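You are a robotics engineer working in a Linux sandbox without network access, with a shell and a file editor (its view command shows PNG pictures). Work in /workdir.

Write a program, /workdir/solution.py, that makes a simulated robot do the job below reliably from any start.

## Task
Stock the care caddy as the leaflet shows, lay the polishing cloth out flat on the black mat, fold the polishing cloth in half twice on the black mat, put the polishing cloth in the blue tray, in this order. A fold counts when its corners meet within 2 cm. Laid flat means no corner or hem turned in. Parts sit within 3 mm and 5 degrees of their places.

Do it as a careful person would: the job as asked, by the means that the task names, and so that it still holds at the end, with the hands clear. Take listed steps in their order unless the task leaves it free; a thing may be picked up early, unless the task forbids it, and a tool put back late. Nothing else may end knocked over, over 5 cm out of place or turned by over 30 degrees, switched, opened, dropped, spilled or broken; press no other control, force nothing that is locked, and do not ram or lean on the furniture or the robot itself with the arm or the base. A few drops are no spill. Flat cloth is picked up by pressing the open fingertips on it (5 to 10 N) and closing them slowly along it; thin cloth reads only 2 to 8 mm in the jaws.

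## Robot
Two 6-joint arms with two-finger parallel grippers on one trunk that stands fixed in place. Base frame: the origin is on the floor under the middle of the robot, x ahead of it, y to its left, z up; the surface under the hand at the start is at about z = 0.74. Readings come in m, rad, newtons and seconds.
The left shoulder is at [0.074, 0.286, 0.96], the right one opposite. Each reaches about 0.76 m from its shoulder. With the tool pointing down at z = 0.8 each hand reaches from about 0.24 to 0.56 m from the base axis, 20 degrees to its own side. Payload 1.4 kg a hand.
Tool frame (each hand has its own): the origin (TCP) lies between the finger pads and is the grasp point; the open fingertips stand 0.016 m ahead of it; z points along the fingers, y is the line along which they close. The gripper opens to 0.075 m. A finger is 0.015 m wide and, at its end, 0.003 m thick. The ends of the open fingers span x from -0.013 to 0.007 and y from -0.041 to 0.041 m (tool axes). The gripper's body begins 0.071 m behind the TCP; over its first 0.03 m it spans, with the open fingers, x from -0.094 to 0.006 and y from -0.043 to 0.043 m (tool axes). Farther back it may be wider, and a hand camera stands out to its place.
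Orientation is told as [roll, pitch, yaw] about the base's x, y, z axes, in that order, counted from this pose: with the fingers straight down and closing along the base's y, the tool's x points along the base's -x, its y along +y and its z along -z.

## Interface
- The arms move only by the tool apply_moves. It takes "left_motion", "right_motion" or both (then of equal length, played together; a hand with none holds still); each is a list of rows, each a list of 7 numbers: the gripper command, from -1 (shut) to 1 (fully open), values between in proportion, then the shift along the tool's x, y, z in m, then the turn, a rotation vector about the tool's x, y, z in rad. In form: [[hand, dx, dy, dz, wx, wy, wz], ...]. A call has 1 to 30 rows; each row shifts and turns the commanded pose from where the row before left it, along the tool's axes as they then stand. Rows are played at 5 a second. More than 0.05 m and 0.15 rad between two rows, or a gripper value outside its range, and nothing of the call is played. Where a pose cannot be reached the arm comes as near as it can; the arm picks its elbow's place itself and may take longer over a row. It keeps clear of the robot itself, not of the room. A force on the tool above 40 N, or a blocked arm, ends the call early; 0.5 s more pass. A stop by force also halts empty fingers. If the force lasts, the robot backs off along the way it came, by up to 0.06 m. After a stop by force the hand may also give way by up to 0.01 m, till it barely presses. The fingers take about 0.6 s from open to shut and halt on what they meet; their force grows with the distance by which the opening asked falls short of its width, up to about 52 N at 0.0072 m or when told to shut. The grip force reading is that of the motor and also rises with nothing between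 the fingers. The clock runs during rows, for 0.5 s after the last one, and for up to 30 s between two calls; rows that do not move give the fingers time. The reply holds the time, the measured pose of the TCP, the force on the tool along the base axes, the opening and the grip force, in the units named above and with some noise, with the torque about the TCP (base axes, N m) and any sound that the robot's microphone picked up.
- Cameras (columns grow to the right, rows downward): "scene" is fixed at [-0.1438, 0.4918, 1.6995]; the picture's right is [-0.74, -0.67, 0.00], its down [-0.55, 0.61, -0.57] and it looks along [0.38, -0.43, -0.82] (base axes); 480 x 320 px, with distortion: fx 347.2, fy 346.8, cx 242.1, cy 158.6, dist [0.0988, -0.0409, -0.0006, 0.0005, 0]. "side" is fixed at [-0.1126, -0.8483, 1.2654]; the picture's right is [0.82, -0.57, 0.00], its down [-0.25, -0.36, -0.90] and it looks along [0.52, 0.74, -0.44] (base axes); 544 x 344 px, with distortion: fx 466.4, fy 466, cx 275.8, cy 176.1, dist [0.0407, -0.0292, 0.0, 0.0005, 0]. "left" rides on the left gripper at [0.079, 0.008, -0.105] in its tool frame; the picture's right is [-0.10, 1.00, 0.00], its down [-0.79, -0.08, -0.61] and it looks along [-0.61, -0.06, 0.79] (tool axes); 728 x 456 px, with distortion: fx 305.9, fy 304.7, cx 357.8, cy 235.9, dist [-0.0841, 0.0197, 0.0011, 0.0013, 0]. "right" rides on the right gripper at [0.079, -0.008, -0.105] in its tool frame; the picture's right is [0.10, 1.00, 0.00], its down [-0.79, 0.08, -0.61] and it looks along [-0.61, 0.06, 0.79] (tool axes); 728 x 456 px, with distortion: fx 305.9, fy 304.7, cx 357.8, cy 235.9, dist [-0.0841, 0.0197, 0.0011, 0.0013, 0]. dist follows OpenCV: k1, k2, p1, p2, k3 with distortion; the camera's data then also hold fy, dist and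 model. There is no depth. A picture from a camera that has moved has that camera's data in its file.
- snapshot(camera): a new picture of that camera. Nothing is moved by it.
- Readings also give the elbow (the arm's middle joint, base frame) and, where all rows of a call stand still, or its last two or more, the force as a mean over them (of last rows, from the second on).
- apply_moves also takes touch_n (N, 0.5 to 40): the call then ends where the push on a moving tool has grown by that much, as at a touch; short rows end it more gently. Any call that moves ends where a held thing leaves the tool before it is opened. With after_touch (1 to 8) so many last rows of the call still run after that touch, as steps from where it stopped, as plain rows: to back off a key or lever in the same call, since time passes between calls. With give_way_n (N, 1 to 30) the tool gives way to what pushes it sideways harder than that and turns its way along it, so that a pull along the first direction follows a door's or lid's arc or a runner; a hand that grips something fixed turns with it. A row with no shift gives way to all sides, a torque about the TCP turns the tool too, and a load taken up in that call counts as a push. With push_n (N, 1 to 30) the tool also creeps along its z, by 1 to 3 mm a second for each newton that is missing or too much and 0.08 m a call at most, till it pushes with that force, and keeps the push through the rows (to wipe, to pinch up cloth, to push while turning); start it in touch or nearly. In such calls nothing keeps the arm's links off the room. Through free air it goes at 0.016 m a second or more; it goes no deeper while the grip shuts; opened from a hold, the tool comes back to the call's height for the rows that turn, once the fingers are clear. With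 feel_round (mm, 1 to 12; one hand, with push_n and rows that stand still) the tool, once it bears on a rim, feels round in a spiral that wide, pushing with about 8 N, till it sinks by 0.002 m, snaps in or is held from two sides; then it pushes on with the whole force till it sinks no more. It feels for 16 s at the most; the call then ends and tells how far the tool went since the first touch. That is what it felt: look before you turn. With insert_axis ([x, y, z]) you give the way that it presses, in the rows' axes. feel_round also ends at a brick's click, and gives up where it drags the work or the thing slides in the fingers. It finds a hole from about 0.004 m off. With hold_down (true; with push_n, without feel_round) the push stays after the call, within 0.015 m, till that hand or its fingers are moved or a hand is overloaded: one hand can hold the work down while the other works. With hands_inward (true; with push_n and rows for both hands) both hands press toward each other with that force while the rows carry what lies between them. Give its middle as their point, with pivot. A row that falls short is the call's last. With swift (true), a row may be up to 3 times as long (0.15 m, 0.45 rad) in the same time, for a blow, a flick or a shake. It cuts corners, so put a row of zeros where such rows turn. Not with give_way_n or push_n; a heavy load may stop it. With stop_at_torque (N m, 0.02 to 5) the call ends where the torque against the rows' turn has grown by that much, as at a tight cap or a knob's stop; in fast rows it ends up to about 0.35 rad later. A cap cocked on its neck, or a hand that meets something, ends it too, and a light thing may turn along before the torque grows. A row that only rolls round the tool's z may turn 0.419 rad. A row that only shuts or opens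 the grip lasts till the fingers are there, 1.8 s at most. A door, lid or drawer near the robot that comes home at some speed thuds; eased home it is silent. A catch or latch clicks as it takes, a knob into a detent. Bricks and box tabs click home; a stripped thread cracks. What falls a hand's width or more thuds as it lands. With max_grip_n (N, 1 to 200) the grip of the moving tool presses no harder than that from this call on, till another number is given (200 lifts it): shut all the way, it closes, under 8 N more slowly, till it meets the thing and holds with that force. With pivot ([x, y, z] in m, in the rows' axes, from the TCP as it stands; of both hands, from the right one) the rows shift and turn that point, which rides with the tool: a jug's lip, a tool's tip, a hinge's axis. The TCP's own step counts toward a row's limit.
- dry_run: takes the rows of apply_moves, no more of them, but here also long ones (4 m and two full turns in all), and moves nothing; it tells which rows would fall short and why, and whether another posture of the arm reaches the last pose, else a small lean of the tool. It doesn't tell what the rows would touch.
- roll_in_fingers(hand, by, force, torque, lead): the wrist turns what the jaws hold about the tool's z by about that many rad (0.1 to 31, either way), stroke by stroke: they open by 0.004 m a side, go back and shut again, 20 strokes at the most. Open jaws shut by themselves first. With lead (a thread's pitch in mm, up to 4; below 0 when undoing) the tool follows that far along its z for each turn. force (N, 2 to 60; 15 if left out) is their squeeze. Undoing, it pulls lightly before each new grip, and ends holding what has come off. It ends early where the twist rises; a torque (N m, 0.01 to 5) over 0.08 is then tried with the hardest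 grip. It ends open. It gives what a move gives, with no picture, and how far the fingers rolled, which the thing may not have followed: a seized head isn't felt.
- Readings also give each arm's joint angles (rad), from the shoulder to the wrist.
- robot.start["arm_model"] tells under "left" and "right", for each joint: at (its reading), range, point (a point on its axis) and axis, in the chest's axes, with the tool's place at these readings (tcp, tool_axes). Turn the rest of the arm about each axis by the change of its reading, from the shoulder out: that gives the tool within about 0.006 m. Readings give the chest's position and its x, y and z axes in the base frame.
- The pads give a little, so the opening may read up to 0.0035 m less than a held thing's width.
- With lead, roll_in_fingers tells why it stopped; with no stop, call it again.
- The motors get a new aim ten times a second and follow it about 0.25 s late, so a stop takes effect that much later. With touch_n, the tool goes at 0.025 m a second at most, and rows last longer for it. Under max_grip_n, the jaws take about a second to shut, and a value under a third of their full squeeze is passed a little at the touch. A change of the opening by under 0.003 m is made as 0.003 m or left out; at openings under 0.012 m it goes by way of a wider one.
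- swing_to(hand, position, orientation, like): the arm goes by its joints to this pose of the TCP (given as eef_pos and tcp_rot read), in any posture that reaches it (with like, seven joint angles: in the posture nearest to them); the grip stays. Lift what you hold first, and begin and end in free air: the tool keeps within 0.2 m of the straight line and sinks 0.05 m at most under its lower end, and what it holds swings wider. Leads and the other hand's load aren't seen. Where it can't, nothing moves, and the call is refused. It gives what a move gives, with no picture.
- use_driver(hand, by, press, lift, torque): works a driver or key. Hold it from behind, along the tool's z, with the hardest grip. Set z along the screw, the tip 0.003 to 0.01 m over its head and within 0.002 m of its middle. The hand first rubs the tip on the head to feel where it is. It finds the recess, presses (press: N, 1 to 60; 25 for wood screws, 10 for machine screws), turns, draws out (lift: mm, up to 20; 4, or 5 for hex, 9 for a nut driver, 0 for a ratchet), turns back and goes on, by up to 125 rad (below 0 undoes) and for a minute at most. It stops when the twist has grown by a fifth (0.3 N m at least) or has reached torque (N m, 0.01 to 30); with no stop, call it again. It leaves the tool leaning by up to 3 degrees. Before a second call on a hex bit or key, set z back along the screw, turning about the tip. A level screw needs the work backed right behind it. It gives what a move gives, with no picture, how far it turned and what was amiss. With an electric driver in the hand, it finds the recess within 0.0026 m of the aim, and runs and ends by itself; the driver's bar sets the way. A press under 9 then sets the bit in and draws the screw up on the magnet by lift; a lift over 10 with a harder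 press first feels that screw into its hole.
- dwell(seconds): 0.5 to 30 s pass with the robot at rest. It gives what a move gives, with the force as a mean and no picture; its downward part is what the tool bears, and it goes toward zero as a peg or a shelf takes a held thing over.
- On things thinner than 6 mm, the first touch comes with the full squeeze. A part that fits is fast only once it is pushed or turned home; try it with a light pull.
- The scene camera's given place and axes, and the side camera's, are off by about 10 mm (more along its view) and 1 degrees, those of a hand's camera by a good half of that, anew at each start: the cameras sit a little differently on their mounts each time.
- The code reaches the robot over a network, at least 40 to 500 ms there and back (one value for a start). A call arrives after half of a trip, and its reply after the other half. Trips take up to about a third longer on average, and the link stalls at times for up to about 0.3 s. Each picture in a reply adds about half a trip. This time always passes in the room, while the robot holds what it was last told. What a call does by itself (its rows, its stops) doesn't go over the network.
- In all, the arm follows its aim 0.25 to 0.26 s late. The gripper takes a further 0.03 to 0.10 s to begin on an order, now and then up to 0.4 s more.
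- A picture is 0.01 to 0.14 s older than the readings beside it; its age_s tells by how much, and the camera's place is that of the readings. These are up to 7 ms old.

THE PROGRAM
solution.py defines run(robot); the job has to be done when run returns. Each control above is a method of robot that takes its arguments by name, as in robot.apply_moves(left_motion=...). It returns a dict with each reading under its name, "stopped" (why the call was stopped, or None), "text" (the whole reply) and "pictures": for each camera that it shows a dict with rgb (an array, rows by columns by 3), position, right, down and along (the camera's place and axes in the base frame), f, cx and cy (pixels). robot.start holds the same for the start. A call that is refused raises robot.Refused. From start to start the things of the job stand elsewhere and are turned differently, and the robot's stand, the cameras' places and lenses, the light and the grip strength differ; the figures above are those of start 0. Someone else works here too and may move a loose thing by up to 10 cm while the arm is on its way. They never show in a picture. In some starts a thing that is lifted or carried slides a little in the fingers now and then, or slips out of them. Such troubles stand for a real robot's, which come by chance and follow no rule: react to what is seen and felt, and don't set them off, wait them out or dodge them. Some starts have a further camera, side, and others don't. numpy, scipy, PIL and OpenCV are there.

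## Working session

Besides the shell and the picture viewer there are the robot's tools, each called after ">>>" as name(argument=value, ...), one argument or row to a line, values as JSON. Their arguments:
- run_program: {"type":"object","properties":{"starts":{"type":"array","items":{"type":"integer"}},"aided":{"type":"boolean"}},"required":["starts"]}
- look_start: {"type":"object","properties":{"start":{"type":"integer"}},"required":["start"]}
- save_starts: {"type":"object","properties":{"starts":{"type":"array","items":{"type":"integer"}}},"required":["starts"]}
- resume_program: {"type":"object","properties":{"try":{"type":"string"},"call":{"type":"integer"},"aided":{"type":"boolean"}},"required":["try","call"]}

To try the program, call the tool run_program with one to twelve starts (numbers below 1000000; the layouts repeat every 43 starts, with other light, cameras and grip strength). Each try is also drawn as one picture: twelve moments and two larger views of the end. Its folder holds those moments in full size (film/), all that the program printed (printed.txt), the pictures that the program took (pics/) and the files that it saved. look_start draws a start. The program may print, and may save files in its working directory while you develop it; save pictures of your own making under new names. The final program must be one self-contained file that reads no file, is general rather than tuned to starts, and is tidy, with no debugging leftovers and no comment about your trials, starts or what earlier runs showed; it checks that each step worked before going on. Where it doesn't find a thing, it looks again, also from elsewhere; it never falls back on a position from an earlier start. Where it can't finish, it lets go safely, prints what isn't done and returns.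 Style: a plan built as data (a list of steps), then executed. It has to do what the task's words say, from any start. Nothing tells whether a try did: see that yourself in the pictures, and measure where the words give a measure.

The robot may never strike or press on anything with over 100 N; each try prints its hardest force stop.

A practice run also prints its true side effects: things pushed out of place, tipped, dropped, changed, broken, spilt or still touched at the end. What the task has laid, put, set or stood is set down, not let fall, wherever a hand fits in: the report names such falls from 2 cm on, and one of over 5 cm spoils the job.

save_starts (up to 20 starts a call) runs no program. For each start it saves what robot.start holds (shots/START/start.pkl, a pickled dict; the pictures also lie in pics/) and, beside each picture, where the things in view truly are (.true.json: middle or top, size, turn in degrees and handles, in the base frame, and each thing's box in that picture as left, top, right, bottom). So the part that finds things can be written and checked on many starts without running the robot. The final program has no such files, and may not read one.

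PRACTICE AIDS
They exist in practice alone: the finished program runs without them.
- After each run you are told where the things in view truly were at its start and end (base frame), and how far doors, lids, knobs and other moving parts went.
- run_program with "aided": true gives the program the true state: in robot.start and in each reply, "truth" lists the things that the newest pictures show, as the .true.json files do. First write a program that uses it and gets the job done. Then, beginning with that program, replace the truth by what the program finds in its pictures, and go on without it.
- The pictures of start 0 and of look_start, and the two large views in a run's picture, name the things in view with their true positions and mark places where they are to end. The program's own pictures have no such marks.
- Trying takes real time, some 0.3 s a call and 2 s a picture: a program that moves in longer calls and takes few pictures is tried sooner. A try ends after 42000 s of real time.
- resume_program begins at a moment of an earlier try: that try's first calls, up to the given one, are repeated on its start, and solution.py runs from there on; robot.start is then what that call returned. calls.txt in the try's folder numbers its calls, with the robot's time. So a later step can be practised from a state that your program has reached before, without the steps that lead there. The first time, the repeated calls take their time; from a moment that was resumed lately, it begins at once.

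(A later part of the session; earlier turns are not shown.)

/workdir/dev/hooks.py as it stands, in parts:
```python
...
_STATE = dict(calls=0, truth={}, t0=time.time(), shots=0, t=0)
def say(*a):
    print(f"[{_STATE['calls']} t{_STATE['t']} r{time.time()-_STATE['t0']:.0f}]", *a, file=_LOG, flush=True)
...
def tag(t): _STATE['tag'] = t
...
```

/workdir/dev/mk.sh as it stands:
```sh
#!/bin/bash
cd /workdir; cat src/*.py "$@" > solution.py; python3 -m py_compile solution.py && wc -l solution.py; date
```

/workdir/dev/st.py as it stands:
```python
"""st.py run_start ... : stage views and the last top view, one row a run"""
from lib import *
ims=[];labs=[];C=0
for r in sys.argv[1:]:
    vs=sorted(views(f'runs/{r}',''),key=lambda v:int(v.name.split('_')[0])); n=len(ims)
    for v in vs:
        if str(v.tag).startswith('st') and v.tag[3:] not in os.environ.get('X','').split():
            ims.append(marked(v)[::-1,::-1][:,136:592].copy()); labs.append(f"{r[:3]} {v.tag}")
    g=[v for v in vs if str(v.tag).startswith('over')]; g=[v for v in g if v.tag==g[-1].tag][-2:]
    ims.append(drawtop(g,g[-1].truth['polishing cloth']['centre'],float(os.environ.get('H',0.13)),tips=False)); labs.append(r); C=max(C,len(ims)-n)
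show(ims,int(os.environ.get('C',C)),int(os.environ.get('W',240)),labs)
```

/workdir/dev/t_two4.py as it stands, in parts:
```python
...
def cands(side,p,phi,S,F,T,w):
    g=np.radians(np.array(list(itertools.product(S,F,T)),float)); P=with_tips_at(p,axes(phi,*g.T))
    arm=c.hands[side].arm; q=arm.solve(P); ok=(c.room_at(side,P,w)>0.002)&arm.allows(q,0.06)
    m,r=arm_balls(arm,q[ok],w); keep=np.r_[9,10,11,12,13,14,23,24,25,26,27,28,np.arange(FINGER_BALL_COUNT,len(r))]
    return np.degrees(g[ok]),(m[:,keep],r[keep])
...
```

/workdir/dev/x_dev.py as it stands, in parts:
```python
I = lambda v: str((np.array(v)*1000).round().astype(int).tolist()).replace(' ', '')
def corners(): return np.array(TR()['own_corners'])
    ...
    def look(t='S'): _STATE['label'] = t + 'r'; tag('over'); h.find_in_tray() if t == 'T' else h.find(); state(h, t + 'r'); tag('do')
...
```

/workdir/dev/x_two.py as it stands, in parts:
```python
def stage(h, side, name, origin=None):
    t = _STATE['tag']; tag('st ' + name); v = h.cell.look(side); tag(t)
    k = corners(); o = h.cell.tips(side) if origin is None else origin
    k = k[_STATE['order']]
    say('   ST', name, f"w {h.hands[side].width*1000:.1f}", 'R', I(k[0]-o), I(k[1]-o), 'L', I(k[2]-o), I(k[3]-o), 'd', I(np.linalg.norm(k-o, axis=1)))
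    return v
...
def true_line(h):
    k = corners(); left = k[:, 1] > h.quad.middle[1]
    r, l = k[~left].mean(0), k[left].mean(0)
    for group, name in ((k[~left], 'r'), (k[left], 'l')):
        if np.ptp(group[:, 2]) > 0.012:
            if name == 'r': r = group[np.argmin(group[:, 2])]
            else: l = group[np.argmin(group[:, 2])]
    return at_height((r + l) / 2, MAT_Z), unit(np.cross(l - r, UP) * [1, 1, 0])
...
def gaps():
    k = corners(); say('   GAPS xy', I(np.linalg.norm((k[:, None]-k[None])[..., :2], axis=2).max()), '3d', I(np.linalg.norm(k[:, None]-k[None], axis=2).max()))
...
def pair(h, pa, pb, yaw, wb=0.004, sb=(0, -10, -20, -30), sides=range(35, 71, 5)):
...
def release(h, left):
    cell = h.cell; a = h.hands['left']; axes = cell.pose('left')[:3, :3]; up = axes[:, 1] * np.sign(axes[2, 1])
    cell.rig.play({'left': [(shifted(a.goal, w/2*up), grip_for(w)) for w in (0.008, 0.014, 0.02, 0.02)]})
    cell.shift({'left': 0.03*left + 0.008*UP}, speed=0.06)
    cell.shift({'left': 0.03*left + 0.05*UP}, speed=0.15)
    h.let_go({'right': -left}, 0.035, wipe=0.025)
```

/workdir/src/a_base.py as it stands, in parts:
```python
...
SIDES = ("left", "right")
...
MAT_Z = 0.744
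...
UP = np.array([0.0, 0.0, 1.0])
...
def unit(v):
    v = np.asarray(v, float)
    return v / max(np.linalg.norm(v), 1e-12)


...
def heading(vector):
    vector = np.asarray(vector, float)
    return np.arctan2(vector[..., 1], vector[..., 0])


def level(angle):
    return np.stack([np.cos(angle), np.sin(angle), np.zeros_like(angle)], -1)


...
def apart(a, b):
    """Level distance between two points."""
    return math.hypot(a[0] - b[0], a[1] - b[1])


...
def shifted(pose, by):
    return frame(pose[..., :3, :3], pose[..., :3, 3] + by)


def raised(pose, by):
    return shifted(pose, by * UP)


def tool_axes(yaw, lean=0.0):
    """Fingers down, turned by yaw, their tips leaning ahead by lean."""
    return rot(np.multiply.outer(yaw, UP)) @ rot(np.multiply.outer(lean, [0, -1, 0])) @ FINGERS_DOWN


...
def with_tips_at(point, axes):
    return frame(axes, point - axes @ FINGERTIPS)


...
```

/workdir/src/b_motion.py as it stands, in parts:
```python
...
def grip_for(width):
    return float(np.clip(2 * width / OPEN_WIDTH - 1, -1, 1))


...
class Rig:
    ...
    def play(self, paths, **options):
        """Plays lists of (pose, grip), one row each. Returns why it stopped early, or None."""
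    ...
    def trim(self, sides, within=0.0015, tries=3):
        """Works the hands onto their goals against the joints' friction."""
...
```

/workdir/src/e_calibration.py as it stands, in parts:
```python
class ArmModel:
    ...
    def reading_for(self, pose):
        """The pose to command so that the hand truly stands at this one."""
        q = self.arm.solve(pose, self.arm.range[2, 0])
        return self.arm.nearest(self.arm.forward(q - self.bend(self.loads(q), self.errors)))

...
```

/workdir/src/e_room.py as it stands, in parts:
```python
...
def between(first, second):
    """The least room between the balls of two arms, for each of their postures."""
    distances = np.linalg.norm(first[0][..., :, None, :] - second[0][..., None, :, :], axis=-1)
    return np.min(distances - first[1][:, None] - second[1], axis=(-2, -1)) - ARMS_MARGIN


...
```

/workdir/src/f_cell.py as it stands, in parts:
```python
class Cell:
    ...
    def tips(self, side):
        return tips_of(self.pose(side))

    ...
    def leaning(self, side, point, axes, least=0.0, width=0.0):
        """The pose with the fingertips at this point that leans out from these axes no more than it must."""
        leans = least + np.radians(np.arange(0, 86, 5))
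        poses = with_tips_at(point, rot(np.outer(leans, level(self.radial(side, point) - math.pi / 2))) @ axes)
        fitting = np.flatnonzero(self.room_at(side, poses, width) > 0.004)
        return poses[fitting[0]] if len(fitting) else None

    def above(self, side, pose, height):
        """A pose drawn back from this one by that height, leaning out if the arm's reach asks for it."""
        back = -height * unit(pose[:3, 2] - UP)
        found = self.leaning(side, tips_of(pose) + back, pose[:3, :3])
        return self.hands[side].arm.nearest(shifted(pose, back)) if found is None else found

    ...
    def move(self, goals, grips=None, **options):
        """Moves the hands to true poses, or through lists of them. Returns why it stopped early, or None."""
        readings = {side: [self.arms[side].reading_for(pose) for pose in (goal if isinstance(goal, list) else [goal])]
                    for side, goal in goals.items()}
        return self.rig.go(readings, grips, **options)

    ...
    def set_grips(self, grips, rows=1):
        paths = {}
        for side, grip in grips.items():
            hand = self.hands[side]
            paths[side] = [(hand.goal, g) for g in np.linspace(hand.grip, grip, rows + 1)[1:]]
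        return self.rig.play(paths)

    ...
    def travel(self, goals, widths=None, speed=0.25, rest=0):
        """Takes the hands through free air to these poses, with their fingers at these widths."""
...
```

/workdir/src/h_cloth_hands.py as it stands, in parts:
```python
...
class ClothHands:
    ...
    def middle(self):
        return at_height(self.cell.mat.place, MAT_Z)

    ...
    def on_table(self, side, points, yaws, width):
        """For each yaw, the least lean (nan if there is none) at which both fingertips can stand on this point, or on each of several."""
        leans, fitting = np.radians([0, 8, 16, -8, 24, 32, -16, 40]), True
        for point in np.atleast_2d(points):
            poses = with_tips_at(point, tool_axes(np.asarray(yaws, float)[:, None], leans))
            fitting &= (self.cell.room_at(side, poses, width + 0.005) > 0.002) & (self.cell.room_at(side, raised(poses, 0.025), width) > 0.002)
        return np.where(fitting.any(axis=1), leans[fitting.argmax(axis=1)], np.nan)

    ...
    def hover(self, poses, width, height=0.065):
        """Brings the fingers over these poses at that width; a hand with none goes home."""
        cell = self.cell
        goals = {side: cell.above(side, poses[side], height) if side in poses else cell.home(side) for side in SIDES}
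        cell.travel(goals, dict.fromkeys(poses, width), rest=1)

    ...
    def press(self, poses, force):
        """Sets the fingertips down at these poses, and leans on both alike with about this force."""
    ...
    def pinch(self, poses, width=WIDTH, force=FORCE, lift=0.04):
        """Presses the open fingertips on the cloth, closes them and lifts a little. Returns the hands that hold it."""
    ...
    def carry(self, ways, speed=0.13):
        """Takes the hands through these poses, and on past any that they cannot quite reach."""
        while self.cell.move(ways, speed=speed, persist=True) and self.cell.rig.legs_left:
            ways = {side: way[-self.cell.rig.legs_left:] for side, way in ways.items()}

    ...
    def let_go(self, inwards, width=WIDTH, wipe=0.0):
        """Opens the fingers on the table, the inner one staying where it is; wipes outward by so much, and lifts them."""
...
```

View /workdir/view/a.png

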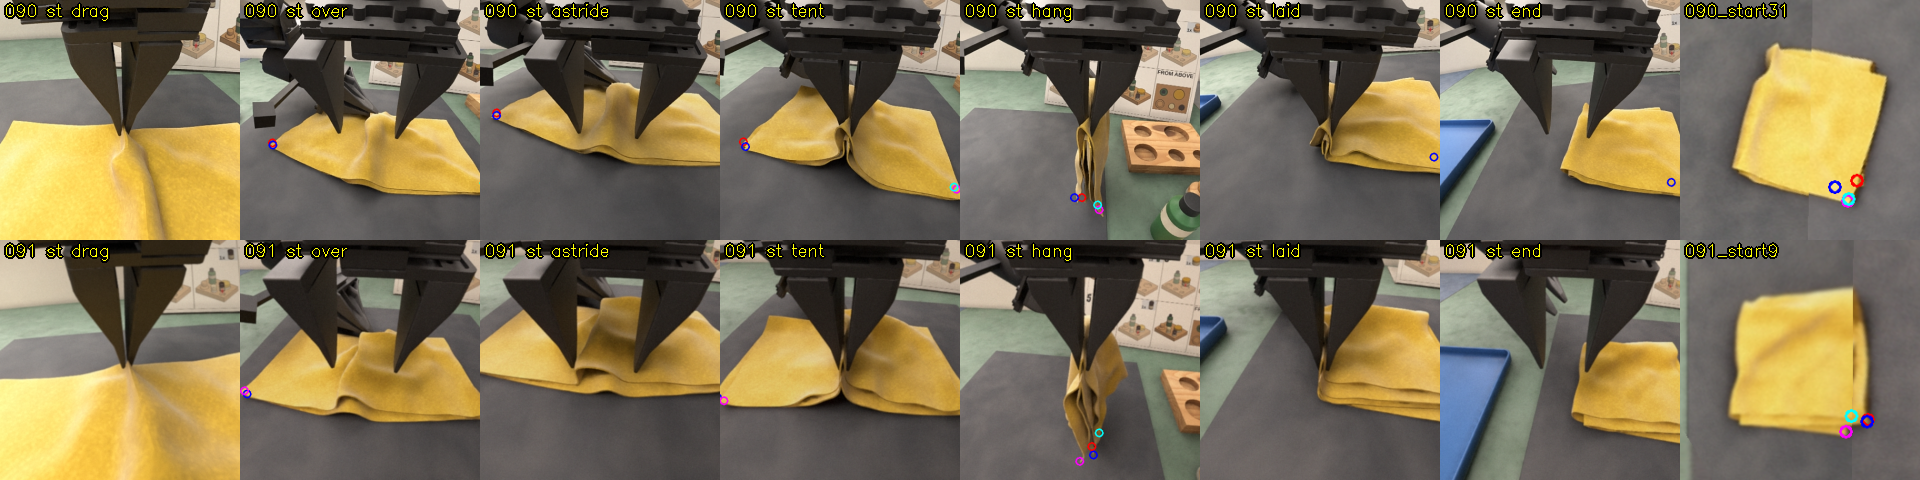

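```bash
cd /workdir; cat >> dev/x_two.py <<'E'
GL2 = [(0.26, 0.165), (0.25, 0.135), (0.17, 0.108), (0.115, 0.085), (0.07, 0.052), (0.035, 0.028), (0.008, 0.016), (0, 0.01)]
def f9(h, s1=20, W1=60, F1=7.0, up=45, over=4, drags=(20, 35, 50), W2=50, s2=22, lay=GL2, e=0, zb=None):
    cell, quad = h.cell, h.quad
    k = corners(); _STATE['order'] = np.lexsort((-k[:, 2], k[:, 1] > quad.middle[1]))
    side = 'left'; edge, ahead = true_line(h); left = np.cross(UP, ahead); yaw = heading(ahead)
    D = quad.size[0] - (s1 + s2)/1000 - 0.003
    first = edge + (D + s2/1000) * ahead + e/1000*left
    lean = h.on_table(side, first, [yaw], W1/1000)[0]
    pose = with_tips_at(first, tool_axes(yaw, lean))
    h.hover({side: pose}, W1/1000)
    h.pinch({side: pose}, W1/1000, F1, 0.02); say('   w', I(h.hands[side].width), 'lean', lean)
    for i, drag in enumerate(drags):
        pa = first + drag/1000*ahead
        A, B = pair(h, pa + up/1000*UP - over/1000*left, pa - D*ahead + 0.02*UP, yaw, W2/1000, (0,), range(60, 71, 5))
        cell.move({side: A}, speed=0.08, persist=True)
        if i == 0: cell.travel({'right': cell.above('right', shifted(B, 0.015*ahead), 0.06)}, {'right': W2/1000}, rest=1)
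        stage(h, 'right', f'd{drag}', cell.tips('left'))
    k = corners()[_STATE['order']]; r, l = k[:2].mean(0), k[2:].mean(0); gathered = 0.283 - apart(r, l)
    ahead = unit(np.cross(l - r, UP) * [1, 1, 0]); left = np.cross(UP, ahead); yaw2 = heading(ahead)
    pb = pa - D*ahead; pb = pb + (((r + l)/2 - pb) @ left) * left
    z = max(0.009, gathered/2 - 0.012) if zb is None else zb/1000
    say('   gathered', I(gathered), 'turn', round(math.degrees(yaw2 - yaw)), 'z', I(z), 'b', I((pb - pa) @ left))
    A, B = pair(h, pa + up/1000*UP - over/1000*left, pb + z*UP, yaw2, W2/1000, (0,), range(60, 71, 5))
    cell.move({'left': A, 'right': [cell.above('right', B, 0.03), B]}, speed=0.1, rest=1); cell.rig.trim(['right']); stage(h, 'right', 'astride')
    cell.set_grips({'right': -1.0}, 6); say('   w', I(h.hands['left'].width), I(h.hands['right'].width))
    centre = (pa + pb)/2; end = np.clip(0.0, h.middle[1] + 0.1, h.middle[1] + 0.12) - centre[1]
    path = [(0, up/1000, yaw2), (0, 0.08, yaw2), ((end - lay[0][0])/2, 0.13, yaw2/2)] + [(end - b, z, 0.0) for b, z in lay]
    ways = [pair(h, centre + [0, y - 0.004, z + 0.004] + (D/2 - 0.002)*level(t), centre + [0, y, z] - D/2*level(t), t) for y, z, t in path]; _STATE.pop('pairs')
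    def go(a, b): h.carry({s: [w[i] for w in ways[a:b]] for i, s in enumerate(SIDES)})
    go(0, 4); stage(h, 'right', 'hang'); go(4, None); stage(h, 'right', 'laid')
    release(h, level(math.pi/2)); stage(h, 'right', 'end', corners().mean(0)); gaps()
E
cat >> dev/resume.txt <<'E'
092 055_start31 168 look('F');f9(h,e=3);look('G')
093 055_start9 158 look('F');f9(h,e=4);look('G')
E
dev/mk.sh dev/hooks.py dev/x_dev.py dev/x_two.py
```

```text
3077 solution.py
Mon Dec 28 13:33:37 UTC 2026
```

>>> resume_program(
  try="055_start31",
  call=168,
  aided=true,
)

```text
start 31: the program ran to its end; ended at 316 s after 23 calls; force stops 0; side effects: none; picture: runs/092_start31/film.png
truly, at the start (base frame, m): floor oil bottle middle [0.402, -0.193, 0.79], turned 108.0 degrees; beeswax jar middle [0.538, -0.387, 0.76], turned -135.0 degrees; felt buffer middle [0.457, -0.274, 0.764], turned -87.0 degrees; light stain pot middle [0.346, -0.372, 0.763], turned 152.0 degrees; dark stain pot middle [0.325, -0.162, 0.763], turned -75.0 degrees; polishing cloth middle [0.611, 0.411, 0.758], its own corners [[0.573, 0.403, 0.741], [0.624, 0.319, 0.741], [0.551, 0.38, 0.741], [0.675, 0.527, 0.744]], 23% lying open; black mat top [0.503, 0.08, 0.744], turned -90.0 degrees; tray top [0.447, 0.4, 0.744], turned -96.0 degrees; yellow lead middle [0.381, -0.56, 0.743]; yellow plug middle [0.48, -0.53, 0.747], turned -90.0 degrees; yellow plug middle [0.48, -0.59, 0.747], turned -90.0 degrees; blue tray middle [0.447, 0.4, 0.75], turned -96.0 degrees; red plug middle [0.48, -0.674, 0.747], turned -90.0 degrees; gypsum cube middle [0.573, -0.598, 0.775], turned -90.0 degrees; care caddy middle [0.573, -0.245, 0.753], turned -90.0 degrees; cement cube middle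 [0.573, -0.676, 0.775], turned -90.0 degrees
truly, at the end (base frame, m): floor oil bottle middle [0.402, -0.193, 0.79], turned 108.0 degrees; beeswax jar middle [0.538, -0.387, 0.76], turned -135.0 degrees; felt buffer middle [0.457, -0.274, 0.764], turned -87.0 degrees; light stain pot middle [0.346, -0.372, 0.763], turned 152.0 degrees; dark stain pot middle [0.325, -0.162, 0.763], turned -75.0 degrees; polishing cloth middle [0.501, 0.055, 0.75], its own corners [[0.466, 0.174, 0.747], [0.461, 0.166, 0.747], [0.41, -0.037, 0.754], [0.412, -0.04, 0.751]], 38% lying open; black mat top [0.503, 0.08, 0.744], turned -90.0 degrees; tray top [0.447, 0.4, 0.744], turned -96.0 degrees; blue tray middle [0.447, 0.4, 0.75], turned -96.0 degrees; care caddy middle [0.573, -0.245, 0.753], turned -90.0 degrees; leaflet middle [0.792, -0.157, 0.873], turned -99.0 degrees
```

>>> resume_program(
  try="055_start9",
  call=158,
  aided=true,
)

```text
start 9: the program ran to its end; ended at 322 s after 38 calls; force stops 0; side effects: none; picture: runs/093_start9/film.png
truly, at the start (base frame, m): floor oil bottle middle [0.324, -0.547, 0.79], turned -156.0 degrees; beeswax jar middle [0.315, -0.471, 0.76], turned 107.0 degrees; felt buffer middle [0.333, -0.379, 0.764], turned -130.0 degrees; light stain pot middle [0.252, -0.58, 0.763], turned 94.0 degrees; dark stain pot middle [0.256, -0.387, 0.763], turned 142.0 degrees; polishing cloth middle [0.548, 0.21, 0.762], its own corners [[0.517, 0.223, 0.741], [0.555, 0.114, 0.741], [0.501, 0.158, 0.741], [0.605, 0.262, 0.741]], 19% lying open; black mat top [0.403, -0.12, 0.744], turned -90.0 degrees; tray top [0.329, 0.221, 0.744], turned -88.0 degrees; care caddy middle [0.473, -0.445, 0.753], turned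 -90.0 degrees; blue tray middle [0.329, 0.221, 0.75], turned -88.0 degrees
truly, at the end (base frame, m): floor oil bottle middle [0.324, -0.547, 0.79], turned -156.0 degrees; beeswax jar middle [0.315, -0.471, 0.76], turned 107.0 degrees; felt buffer middle [0.333, -0.379, 0.764], turned -130.0 degrees; light stain pot middle [0.252, -0.58, 0.763], turned 94.0 degrees; dark stain pot middle [0.256, -0.387, 0.763], turned 142.0 degrees; polishing cloth middle [0.437, -0.065, 0.754], its own corners [[0.415, -0.149, 0.745], [0.423, -0.099, 0.745], [0.444, -0.086, 0.745], [0.388, -0.156, 0.762]], 26% lying open; black mat top [0.403, -0.12, 0.744], turned -90.0 degrees; tray top [0.329, 0.221, 0.744], turned -88.0 degrees; blue tray middle [0.329, 0.221, 0.75], turned -88.0 degrees; care caddy middle [0.473, -0.445, 0.753], turned -90.0 degrees
```

```bash
cd /workdir; for r in 092 093; do echo == $r; grep -vE "END|STATE Fr" runs/${r}_*/log.txt | cut -c1-250; done; W=240 ./py dev/st.py 092_start31 093_start9
```

```text
== 092
[181 t301.0 r92]    w 3 lean 0.13962634015954636
[184 t308.5 r134]    ST d20 w 49.9 R [-124,-104,-35] [-121,-107,-36] L [-70,133,-41] [-75,125,-40] d [165,165,156,151]
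[186 t309.7 r140]    ST d35 w 49.9 R [-134,-93,-33] [-131,-96,-35] L [-79,128,-40] [-84,119,-39] d [166,166,156,151]
[188 t311.0 r148]    ST d50 w 49.9 R [-139,-85,-33] [-136,-88,-35] L [-82,125,-40] [-87,116,-39] d [167,166,155,150]
[188 t311.0 r148]    gathered 69 turn -12 z 23 b -15
[188 t311.0 r148] no pair [547,49,789] 12 7
[188 t311.0 r148] ERROR File "solution.py", line 2787, in first_step | File "solution.py", line 3069, in f9 | TypeError: cannot unpack non-iterable NoneType object
[191 t315.5 r160] STATE Gr open 0.38 area 0.0315 sides [146,209,144,223] fill 0.931 dent 4 yaw -15 box [152,222] mat 1 MEET {10:9,32:4}
== 093
[171 t279.3 r76]    w 3 lean 0.2792526803190927
[174 t286.6 r113]    ST d20 w 50.0 R [-115,-116,-29] [-112,-125,-44] L [-102,125,-36] [-100,127,-44] d [166,173,165,167]
[176 t288.2 r121]    ST d35 w 50.0 R [-124,-105,-29] [-123,-114,-44] L [-107,119,-36] [-105,121,-44] d [165,174,164,166]
[178 t289.7 r128]    ST d50 w 50.0 R [-130,-98,-29] [-129,-107,-44] L [-112,113,-36] [-110,115,-44] d [166,174,164,166]
[178 t289.7 r128]    gathered 66 turn -5 z 21 b -6
[180 t292.0 r141]    ST astride w 50.0 R [-26,-105,-4] [-25,-114,-19] L [-8,112,-12] [-6,113,-19] d [109,118,113,115]
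[181 t294.8 r152]    w 3 0
[183 t299.1 r179]    ST hang w 0.0 R [63,-53,-158] [84,-41,-161] L [92,29,-161] [77,13,-162] d [178,186,188,180]
[185 t304.0 r207]    ST laid w 0.0 R [12,-154,9] [39,-147,-10] L [67,-87,-9] [46,-99,-10] d [155,152,110,109]
[192 t313.1 r235]    ST end w 35.4 R [-29,-34,13] [-3,-26,-4] L [27,37,-4] [6,23,-4] d [46,27,45,25]
[192 t313.1 r235]    GAPS xy 90 3d 91
[196 t321.4 r246] STATE Gr open 0.26 area 0.0204 sides [147,156,131,140] fill 0.927 dent 4 yaw 17 box [145,152] mat 1 MEET {10:50,20:69,21:24,30:32,31:69,32:91}
```

View /workdir/view/a.png

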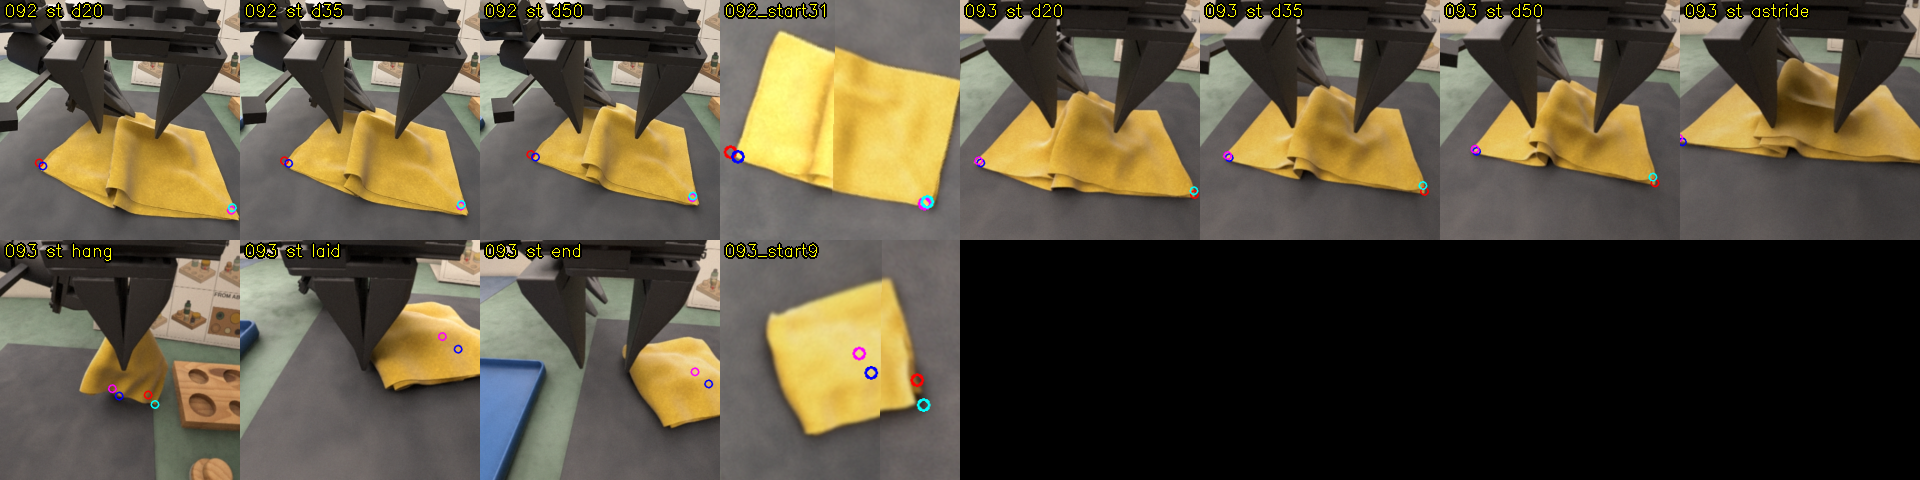

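```bash
cd /workdir; cat > dev/t_two5.py <<'E'
from t_two4 import *
def best(x,y,z,phi,D=0.107,need=0.014):
    """right far (level), left near (leaning); x,y of far"""
    pa=np.array([x,y,MAT_Z+z+0.004]); pb=pa-D*level(phi)
    ga,A=cands('right',pa,phi,(0,) if z==0 else (-30,-15,0),range(-8,41,8),(0,),0.05 if z==0 else 0.004)
    gb,B=cands('left',pb+0.014*UP,phi,range(20,76,5),range(-10,51,10),(0,),0.004)
    if not len(ga) or not len(gb): return None
    d=np.array([between((A[0][i][None],A[1]),B) for i in range(len(ga))])
    cost=(np.abs(ga)@[1.2,0.4,1.5])[:,None]+(np.abs(gb)@[1.0,0.3,2])[None]+1e4*(d<need)
    i,j=np.unravel_index(np.argmin(cost),cost.shape)
    return None if cost[i,j]>1e4 else '%3.0f,%2.0f/%2.0f,%3.0f'%(*ga[i][:2],*gb[j][:2])
ys=(-.26,-.16,-.08,0,.05,.1,.16,.22)
for phi in (-12,0,12,25):
    print('phi',phi,' y=',ys,'F side,fwd / N at z=0 | z=.15')
    for x in (0.42,0.46,0.50):
        print(x,' | '.join(' '.join(f"{best(x,y,z,math.radians(phi)) or '-':^13}" for y in ys[z==0:8-2*(z==0)]) for z in (0,0.15)),flush=True)
E
./py dev/t_two5.py; ./py - <<'E'
import json,glob,collections
c=collections.Counter()
for f in glob.glob('/workdir/shots/*/pics/*scene*.true.json'):
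    if int(f.split('/')[3])<43:
        d=json.load(open(f)); d=d if isinstance(d,list) else d.get('things',d)
        for t in d:
            if t['name']=='black mat': c[tuple(round(v,3) for v in (t.get('top') or t.get('centre'))[:2])]+=1
print(sorted(c.items()))
E
```

```text
phi -12  y= (-0.26, -0.16, -0.08, 0, 0.05, 0.1, 0.16, 0.22) F side,fwd / N at z=0 | z=.15
0.42   0,-8/55, 20   0,-8/55, 20   0,-8/55, 20   0, 8/65, 20   0,16/70, 20 |   0,-8/40, 50   0,-8/40, 50 -15,-8/25, 50 -15,-8/25, 50 -15, 0/35, 40 -30, 0/25, 20 -30, 0/25, 20 -30,24/45, 10
0.46   0,-8/40, 50   0,-8/40, 50   0, 8/65, 20   0,16/70, 20       -       | -15,-8/25, 50 -15,-8/25, 50 -15,-8/25, 50 -15, 0/35, 40 -30, 0/25, 20 -30, 0/25, 20 -30,16/35, 20       -      
0.5   0, 0/50, 50   0, 8/65, 20   0,16/70, 20       -             -       | -15, 0/30, 50 -15, 0/35, 40 -15, 0/35, 40 -30, 0/25, 20 -30, 8/30, 20 -30, 8/30, 20 -30,24/45, 10       -      
phi 0  y= (-0.26, -0.16, -0.08, 0, 0.05, 0.1, 0.16, 0.22) F side,fwd / N at z=0 | z=.15
0.42   0,-8/60, 10   0,-8/60, 10   0, 0/65, 10   0, 8/70, 10       -       |   0,-8/40, 50   0,-8/40, 50 -15,-8/25, 50 -15, 0/30, 50 -30, 0/25, 20 -30, 0/25, 20 -30, 8/30, 20 -30,24/45, 10
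0.46   0,-8/55, 20   0, 0/60, 20   0, 8/65, 20   0,16/70, 20       -       | -15, 0/30, 50 -15, 0/30, 50 -15, 0/30, 50 -30, 0/25, 20 -30, 0/25, 20 -30, 8/30, 20 -30,16/35, 20       -      
0.5   0, 0/50, 50   0, 8/65, 20   0,16/70, 20       -             -       |   0, 8/65, 20 -15, 0/30, 50 -30, 0/25, 20 -30, 8/30, 20 -30, 8/30, 20 -30,16/35, 20 -30,24/45, 10       -      
phi 12  y= (-0.26, -0.16, -0.08, 0, 0.05, 0.1, 0.16, 0.22) F side,fwd / N at z=0 | z=.15
0.42       -             -             -             -             -       |   0,-8/40, 50 -15,-8/25, 50 -15, 0/30, 50 -15, 0/30, 50 -30, 0/25, 20 -30, 8/30, 20 -30,16/35, 20 -30,24/45, 10
0.46   0,-8/55, 20   0, 0/60, 20   0, 8/65, 20       -             -       |   0, 0/50, 50 -15, 0/30, 50 -15, 0/30, 50 -30, 8/30, 20 -30, 8/30, 20 -30,16/35, 20 -30,24/45, 10       -      
0.5   0, 0/60, 20   0, 8/65, 20   0,16/70, 20       -             -       |   0, 8/65, 20   0, 8/65, 20 -30, 8/30, 20 -30,16/35, 20 -30,16/35, 20 -30,24/45, 10       -             -      
phi 25  y= (-0.26, -0.16, -0.08, 0, 0.05, 0.1, 0.16, 0.22) F side,fwd / N at z=0 | z=.15
0.42       -             -             -             -             -       |   0,-8/55, 20 -15, 0/35, 40 -15, 0/30, 50 -30, 0/25, 20 -30, 8/30, 20 -30,16/35, 20 -30,24/45, 10       -      
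0.46   0,-8/55, 20   0, 0/60, 20   0, 8/65, 20       -             -       |   0, 0/60, 20   0, 0/50, 50   0, 8/65, 20 -30, 8/30, 20 -30,16/35, 20 -30,24/45, 10       -             -      
0.5   0, 0/60, 20   0, 8/65, 20   0,16/70, 20       -             -       |   0, 8/65, 20   0, 8/65, 20   0,16/70, 20 -30,16/35, 20 -30,24/45, 10       -             -             -      
[((0.353, -0.12), 2), ((0.353, -0.07), 2), ((0.353, -0.02), 1), ((0.353, 0.03), 6), ((0.353, 0.08), 2), ((0.353, 0.13), 1), ((0.403, -0.12), 1), ((0.403, -0.07), 3), ((0.403, -0.02), 4), ((0.403, 0.03), 1), ((0.403, 0.08), 3), ((0.453, -0.12), 1), ((0.453, -0.07), 4), ((0.453, -0.02), 3), ((0.453, 0.03), 5), ((0.503, -0.02), 3), ((0.503, 0.08), 1)]
```

```bash
cd /workdir; cat >> dev/x_two.py <<'E'
def opened():
    k = corners()[_STATE['order']]; r, l = k[1], k[3]
    return r, l, 0.283 - apart(r, l)
def f10(h, s1=20, W1=55, F1=7.0, up=20, want=38, W2=34, s2=22, lay=GL2, e=0, zb=9, W3=46, low=(12, 7)):
    cell, quad = h.cell, h.quad
    k = corners(); _STATE['order'] = np.lexsort((-k[:, 2], k[:, 1] > quad.middle[1]))
    side = 'left'; edge, ahead = true_line(h); left = np.cross(UP, ahead); yaw = heading(ahead)
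    D = quad.size[0] - (s1 + s2)/1000 - 0.003
    first = edge + (D + s2/1000) * ahead + e/1000*left
    lean = h.on_table(side, first, [yaw], W1/1000)[0]
    pose = with_tips_at(first, tool_axes(yaw, lean))
    h.hover({side: pose}, W1/1000)
    h.pinch({side: pose}, W1/1000, F1, up/1000); say('   w', I(h.hands[side].width), 'lean', lean)
    drag = 0.028
    for i in range(4):
        pa = first + drag*ahead
        cell.move({side: cell.leaning(side, pa + up/1000*UP, pose[:3, :3])}, speed=0.08, persist=True); stage(h, side, f'drag')
        r, l, gathered = opened(); say('   drag', I(drag), 'gathered', I(gathered))
        if gathered > want/1000 - 0.004: break
        drag += np.clip((want/1000 - gathered)/2, 0.004, 0.012)
    ahead = unit(np.cross(l - r, UP) * [1, 1, 0]); left = np.cross(UP, ahead); yaw2 = heading(ahead)
    pb = pa - D*ahead; pb = pb + (((r + l)/2 - pb) @ left) * left
    say('   turn', round(math.degrees(yaw2 - yaw)), 'b', I((pb - pa) @ left))
    cell.move({side: cell.leaning(side, pa + 0.012*UP, cell.pose(side)[:3, :3])}, speed=0.08, persist=True)
    cell.set_grips({side: grip_for(W3/1000)}, 4)
    A, B = pair(h, pa + 0.012*UP, pb + zb/1000*UP, yaw2, W2/1000, (0,), range(50, 71, 5))
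    rise = A[:3, 1] * np.sign(A[2, 1])
    def jaws(y, z, w): return with_tips_at(pa + y*left + z*UP + w/2*rise, A[:3, :3])
    cell.move({side: [raised(cell.pose(side), 0.03), jaws(0.016, 0.03, W3/1000)]}, speed=0.1)
    cell.travel({'right': cell.above('right', B, 0.05)}, {'right': W2/1000}, rest=1); stage(h, 'right', 'over', pa)
    cell.move({'left': jaws(low[0]/1000, low[1]/1000, W3/1000), 'right': B}, speed=0.1, rest=1); cell.rig.trim(['right', 'left']); stage(h, 'right', 'astride')
    cell.set_grips({'right': -1.0}, 5)
    arm = cell.arms['left']; ws = np.r_[np.linspace(W3/1000, 0.006, 6)[1:], 0, 0]
    path = [(arm.reading_for(jaws(low[0]/1000*(0.4 + 0.6*w/W3*1000), low[1]/1000 + 0.003*(1 - w/W3*1000), w)), grip_for(w)) for w in ws]
    cell.rig.play({'left': path}); say('   w', I(h.hands['left'].width), I(h.hands['right'].width))
    centre = (pa + pb)/2; end = np.clip(0.0, h.middle[1] + 0.1, h.middle[1] + 0.12) - centre[1]
    path = [(0, 0.035, yaw2), (0, 0.08, yaw2/2), ((end - lay[0][0])/2, 0.13, 0)] + [(end - b, z, 0.0) for b, z in lay]
    ways = [pair(h, centre + [0, y, z + 0.002] + (D/2 - 0.002)*level(t), centre + [0, y, z] - D/2*level(t), t) for y, z, t in path]; _STATE.pop('pairs')
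    def go(a, b): h.carry({s: [w[i] for w in ways[a:b]] for i, s in enumerate(SIDES)})
    go(0, 1); stage(h, 'right', 'tent'); go(1, 4); stage(h, 'right', 'hang'); go(4, None); stage(h, 'right', 'laid')
    release(h, level(math.pi/2)); stage(h, 'right', 'end', corners().mean(0)); gaps()
E
cat >> dev/resume.txt <<'E'
094 055_start9 158 look('F');f10(h,e=4);look('G')
095 055_start10 102 look('F');f10(h,e=4);look('G')
E
dev/mk.sh dev/hooks.py dev/x_dev.py dev/x_two.py
```

```text
3118 solution.py
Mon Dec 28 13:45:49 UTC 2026
```

>>> resume_program(
  try="055_start9",
  call=158,
  aided=true,
)

```text
start 9: the program ran to its end; ended at 341 s after 50 calls; force stops 0; side effects: none; picture: runs/094_start9/film.png
truly, at the start (base frame, m): floor oil bottle middle [0.324, -0.547, 0.79], turned -156.0 degrees; beeswax jar middle [0.315, -0.471, 0.76], turned 107.0 degrees; felt buffer middle [0.333, -0.379, 0.764], turned -130.0 degrees; light stain pot middle [0.252, -0.58, 0.763], turned 94.0 degrees; dark stain pot middle [0.256, -0.387, 0.763], turned 142.0 degrees; polishing cloth middle [0.548, 0.21, 0.762], its own corners [[0.517, 0.223, 0.741], [0.555, 0.114, 0.741], [0.501, 0.158, 0.741], [0.605, 0.262, 0.741]], 19% lying open; black mat top [0.403, -0.12, 0.744], turned -90.0 degrees; tray top [0.329, 0.221, 0.744], turned -88.0 degrees; care caddy middle [0.473, -0.445, 0.753], turned -90.0 degrees; blue tray middle [0.329, 0.221, 0.75], turned -88.0 degrees
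truly, at the end (base frame, m): floor oil bottle middle [0.324, -0.547, 0.79], turned -156.0 degrees; beeswax jar middle [0.315, -0.471, 0.76], turned 107.0 degrees; felt buffer middle [0.333, -0.379, 0.764], turned -130.0 degrees; light stain pot middle [0.252, -0.58, 0.763], turned 94.0 degrees; dark stain pot middle [0.256, -0.387, 0.763], turned 142.0 degrees; polishing cloth middle [0.4, -0.09, 0.755], its own corners [[0.395, -0.21, 0.745], [0.3, -0.029, 0.746], [0.352, -0.111, 0.748], [0.348, -0.113, 0.756]], 34% lying open; black mat top [0.403, -0.12, 0.744], turned -90.0 degrees; tray top [0.329, 0.221, 0.744], turned -88.0 degrees; blue tray middle [0.329, 0.221, 0.75], turned -88.0 degrees; care caddy middle [0.473, -0.445, 0.753], turned -90.0 degrees
```

>>> resume_program(
  try="055_start10",
  call=102,
  aided=true,
)

```text
start 10: the program ran to its end; ended at 237 s after 47 calls; force stops 0; side effects: none; picture: runs/095_start10/film.png
truly, at the start (base frame, m): floor oil bottle middle [0.415, -0.574, 0.79], turned 154.0 degrees; beeswax jar middle [0.33, -0.544, 0.76], turned 46.0 degrees; felt buffer middle [0.315, -0.364, 0.764], turned -82.0 degrees; light stain pot middle [0.391, -0.47, 0.763], turned 41.0 degrees; dark stain pot middle [0.294, -0.432, 0.763], turned -51.0 degrees; polishing cloth middle [0.607, 0.242, 0.761], its own corners [[0.564, 0.253, 0.741], [0.574, 0.16, 0.741], [0.548, 0.187, 0.785], [0.707, 0.316, 0.741]], 24% lying open; black mat top [0.453, -0.12, 0.744], turned -90.0 degrees; tray top [0.402, 0.21, 0.744], turned -79.0 degrees; blue tray middle [0.402, 0.21, 0.75], turned -79.0 degrees; yellow lead middle [0.331, -0.76, 0.743]; yellow plug middle [0.43, -0.73, 0.747], turned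 -90.0 degrees; care caddy middle [0.523, -0.445, 0.753], turned -90.0 degrees; yellow plug middle [0.43, -0.79, 0.747], turned -90.0 degrees
truly, at the end (base frame, m): floor oil bottle middle [0.415, -0.574, 0.79], turned 154.0 degrees; beeswax jar middle [0.33, -0.544, 0.76], turned 46.0 degrees; felt buffer middle [0.315, -0.364, 0.764], turned -82.0 degrees; light stain pot middle [0.391, -0.47, 0.763], turned 41.0 degrees; dark stain pot middle [0.294, -0.432, 0.763], turned -51.0 degrees; polishing cloth middle [0.44, -0.057, 0.75], its own corners [[0.368, -0.112, 0.746], [0.371, -0.145, 0.746], [0.352, -0.105, 0.75], [0.379, -0.105, 0.745]], 31% lying open; black mat top [0.453, -0.12, 0.744], turned -90.0 degrees; tray top [0.402, 0.21, 0.744], turned -79.0 degrees; blue tray middle [0.402, 0.21, 0.75], turned -79.0 degrees; care caddy middle [0.523, -0.445, 0.753], turned -90.0 degrees
```

```bash
cd /workdir; for r in 094 095; do echo == $r; grep -vE "END|STATE Fr" runs/${r}_*/log.txt | cut -c1-250; done; X=drag W=260 ./py dev/st.py 094_start9 095_start10
```

```text
== 094
[171 t283.7 r173]    w 6 lean 0.2792526803190927
[173 t284.9 r183]    ST drag w 6.2 R [-107,-140,1] [-104,-145,-13] L [-114,129,-5] [-112,130,-13] d [176,178,172,172]
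[173 t284.9 r183]    drag 28 gathered 8
[175 t286.4 r193]    ST drag w 6.2 R [-108,-138,3] [-106,-143,-11] L [-116,129,-3] [-114,130,-11] d [175,178,173,173]
[175 t286.4 r193]    drag 40 gathered 10
[177 t288.4 r206]    ST drag w 6.2 R [-108,-134,-5] [-105,-139,-19] L [-110,130,-11] [-108,131,-19] d [173,176,171,171]
[177 t288.4 r206]    drag 52 gathered 13
[179 t289.9 r216]    ST drag w 6.2 R [-109,-133,-7] [-107,-138,-21] L [-116,127,-13] [-114,128,-21] d [172,176,172,173]
[179 t289.9 r216]    drag 64 gathered 17
[179 t289.9 r216]    turn 1 b -1
[184 t301.2 r252]    ST over w 34.3 R [-109,-133,16] [-107,-138,1] L [-120,138,9] [-118,139,1] d [173,175,183,182]
[189 t306.4 r283]    ST astride w 34.3 R [-7,-132,8] [-5,-137,-7] L [-14,147,1] [-12,148,-7] d [133,137,148,148]
[191 t312.1 r323]    w 0 2
[193 t314.3 r342]    ST tent w 1.6 R [-17,-120,-20] [-9,-138,-34] L [-39,122,-28] [-18,144,-34] d [123,142,131,149]
[195 t317.7 r362]    ST hang w 1.6 R [-35,-23,-126] [-10,20,-164] L [-79,-55,-100] [-95,189,-161] d [133,165,138,266]
[197 t322.5 r391]    ST laid w 1.6 R [-43,-110,-2] [3,-208,-14] L [-40,-109,-11] [-92,-27,-14] d [118,208,116,97]
[204 t331.8 r437]    ST end w 35.4 R [-1,3,7] [46,-94,-4] L [3,5,-1] [-49,87,-3] d [8,105,6,100]
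[204 t331.8 r437]    GAPS xy 204 3d 204
[208 t340.0 r449] STATE Gr open 0.34 area 0.0277 sides [164,255,133,148] fill 0.774 dent 45 yaw 32 box [152,236] mat 1 MEET {20:107,21:97,30:108,31:97,32:9}
== 095
[115 t185.1 r89]    w 2 lean 0.4188790204786391
[117 t186.1 r96]    ST drag w 2.4 R [-129,-119,-9] [-130,-127,-11] L [-111,126,1] [-113,131,-7] d [176,182,168,173]
[117 t186.1 r96]    drag 28 gathered 24
[119 t187.2 r102]    ST drag w 2.4 R [-133,-113,-12] [-135,-122,-14] L [-113,124,-2] [-115,128,-10] d [175,183,168,173]
[119 t187.2 r102]    drag 35 gathered 32
[121 t188.2 r108]    ST drag w 2.4 R [-136,-110,-13] [-139,-119,-15] L [-115,121,-3] [-118,126,-11] d [175,183,167,173]
[121 t188.2 r108]    drag 39 gathered 37
[121 t188.2 r108]    turn -4 b -6
[126 t203.2 r158]    ST over w 34.0 R [-139,-109,5] [-141,-117,4] L [-120,130,17] [-124,134,6] d [177,184,178,183]
[130 t206.5 r175]    ST astride w 34.0 R [-38,-112,-3] [-41,-119,-4] L [-15,134,11] [-23,134,-2] d [118,126,135,136]
[132 t211.0 r200]    w 2 3
[134 t213.2 r218]    ST tent w 3.2 R [-36,-120,-25] [-37,-131,-27] L [-27,111,-16] [-32,107,-21] d [127,138,116,114]
[136 t216.2 r239]    ST hang w 3.2 R [-37,-6,-127] [-32,11,-149] L [-13,42,-125] [-39,13,-115] d [132,153,132,122]
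[138 t220.5 r278]    ST laid w 3.2 R [-36,-124,-6] [-29,-144,-11] L [-21,-102,-11] [-32,-109,-10] d [129,147,104,114]
[145 t228.6 r327]    ST end w 35.5 R [-16,12,3] [4,-28,-1] L [12,12,-2] [1,5,-1] d [20,28,17,5]
[145 t228.6 r327]    GAPS xy 44 3d 44
[149 t236.0 r338] STATE Gr open 0.31 area 0.0246 sides [148,158,157,171] fill 0.851 dent 16 yaw -8 box [164,176] mat 1 MEET {10:33,20:17,21:44,30:13,31:40,32:27}
```

View /workdir/view/a.png

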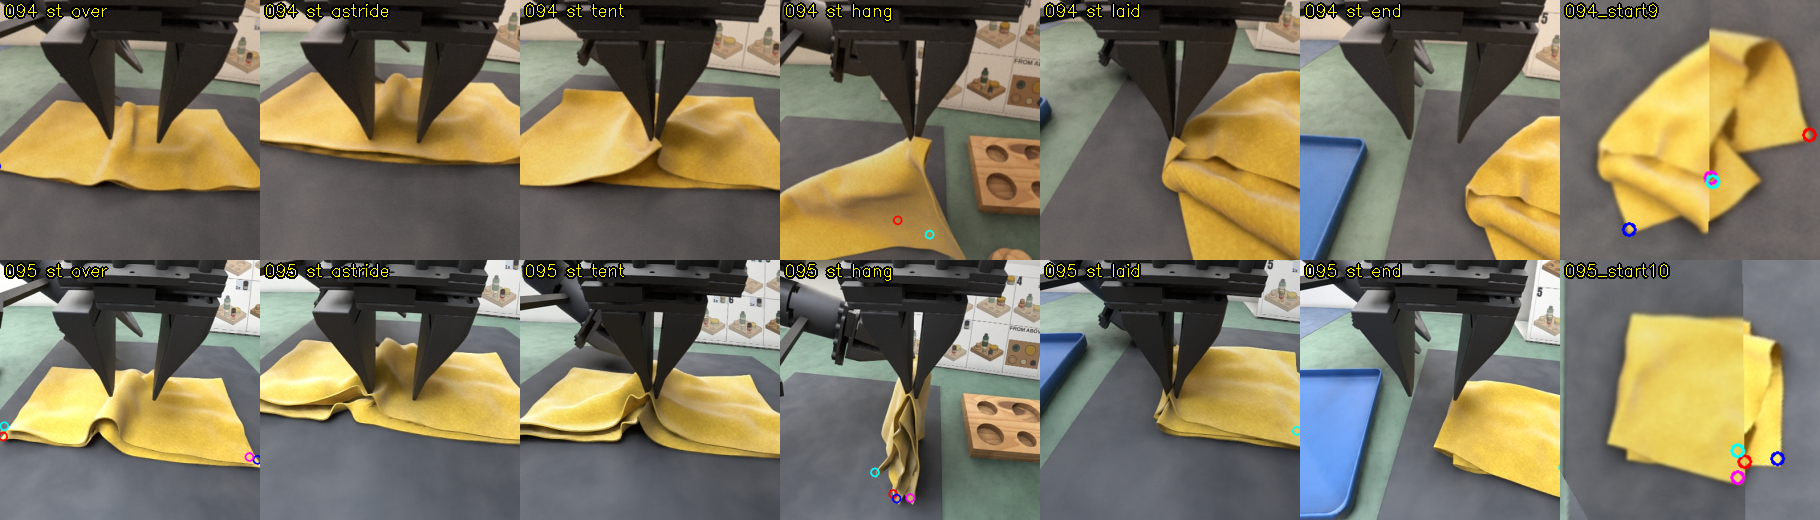

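```bash
cd /workdir; cat >> dev/x_two.py <<'E'
def e1(h, tests):
    cell, quad = h.cell, h.quad
    _STATE['order'] = np.lexsort((-corners()[:, 2], corners()[:, 1] > quad.middle[1]))
    for y, F, W, s in tests:
        edge, ahead = true_line(h); left = np.cross(UP, ahead); yaw = heading(ahead)
        p = edge + y/1000*left + s/1000*ahead; side = 'right' if p[1] < 0.03 else 'left'
        lean = h.on_table(side, p, [yaw], W/1000)[0]; pose = with_tips_at(p, tool_axes(yaw, lean))
        h.hover({side: pose}, W/1000); k0 = corners()[_STATE['order']]
        h.press({side: pose}, F); f = h.hands[side].force[2]
        press, h.press = h.press, lambda *a: None
        h.pinch({side: pose}, W/1000, F, 0.025); del h.press
        tag(f'st {y} F{F} W{W} s{s}'); h.cell.look(side); k = corners()[_STATE['order']]
        say('   E1', y, F, W, s, side, f'lean {lean:.2f} force {f:.1f} w {h.hands[side].width*1000:.1f} top in', I(apart(k0[0], k0[2]) - apart(k[0], k[2])), 'bottom in', I(apart(k0[1], k0[3]) - apart(k[1], k[3])))
        h.let_go({side: np.zeros(3)}, 0.07)
E
cat >> dev/resume.txt <<'E'
096 055_start31 168 look('F');e1(h,[(0,10,60,12),(-85,18,60,12),(85,7,45,2)]);look('F')
097 055_start10 102 look('F');e1(h,[(0,18,50,10),(-85,7,60,2),(85,7,45,14)]);look('F')
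E
dev/mk.sh dev/hooks.py dev/x_dev.py dev/x_two.py
```

```text
3132 solution.py
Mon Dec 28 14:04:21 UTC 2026
```

>>> resume_program(
  try="055_start31",
  call=168,
  aided=true,
)

```text
start 31: the program ran to its end; ended at 341 s after 39 calls; force stops 0; side effects: none; picture: runs/096_start31/film.png
truly, at the start (base frame, m): floor oil bottle middle [0.402, -0.193, 0.79], turned 108.0 degrees; beeswax jar middle [0.538, -0.387, 0.76], turned -135.0 degrees; felt buffer middle [0.457, -0.274, 0.764], turned -87.0 degrees; light stain pot middle [0.346, -0.372, 0.763], turned 152.0 degrees; dark stain pot middle [0.325, -0.162, 0.763], turned -75.0 degrees; polishing cloth middle [0.611, 0.411, 0.758], its own corners [[0.573, 0.403, 0.741], [0.624, 0.319, 0.741], [0.551, 0.38, 0.741], [0.675, 0.527, 0.744]], 23% lying open; black mat top [0.503, 0.08, 0.744], turned -90.0 degrees; tray top [0.447, 0.4, 0.744], turned -96.0 degrees; yellow lead middle [0.381, -0.56, 0.743]; yellow plug middle [0.48, -0.53, 0.747], turned -90.0 degrees; yellow plug middle [0.48, -0.59, 0.747], turned -90.0 degrees; blue tray middle [0.447, 0.4, 0.75], turned -96.0 degrees; red plug middle [0.48, -0.674, 0.747], turned -90.0 degrees; gypsum cube middle [0.573, -0.598, 0.775], turned -90.0 degrees; care caddy middle [0.573, -0.245, 0.753], turned -90.0 degrees; cement cube middle [0.573, -0.676, 0.775], turned -90.0 degrees
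truly, at the end (base frame, m): floor oil bottle middle [0.402, -0.193, 0.79], turned 108.0 degrees; beeswax jar middle [0.538, -0.387, 0.76], turned -135.0 degrees; felt buffer middle [0.457, -0.274, 0.764], turned -87.0 degrees; light stain pot middle [0.346, -0.372, 0.763], turned 152.0 degrees; dark stain pot middle [0.325, -0.162, 0.763], turned -75.0 degrees; polishing cloth middle [0.432, 0.058, 0.748], its own corners [[0.377, 0.2, 0.745], [0.369, 0.187, 0.752], [0.35, -0.053, 0.752], [0.354, -0.061, 0.749]], 49% lying open; black mat top [0.503, 0.08, 0.744], turned -90.0 degrees; tray top [0.447, 0.4, 0.744], turned -96.0 degrees; blue tray middle [0.447, 0.4, 0.75], turned -96.0 degrees; care caddy middle [0.573, -0.245, 0.753], turned -90.0 degrees; leaflet middle [0.792, -0.157, 0.873], turned -99.0 degrees
```

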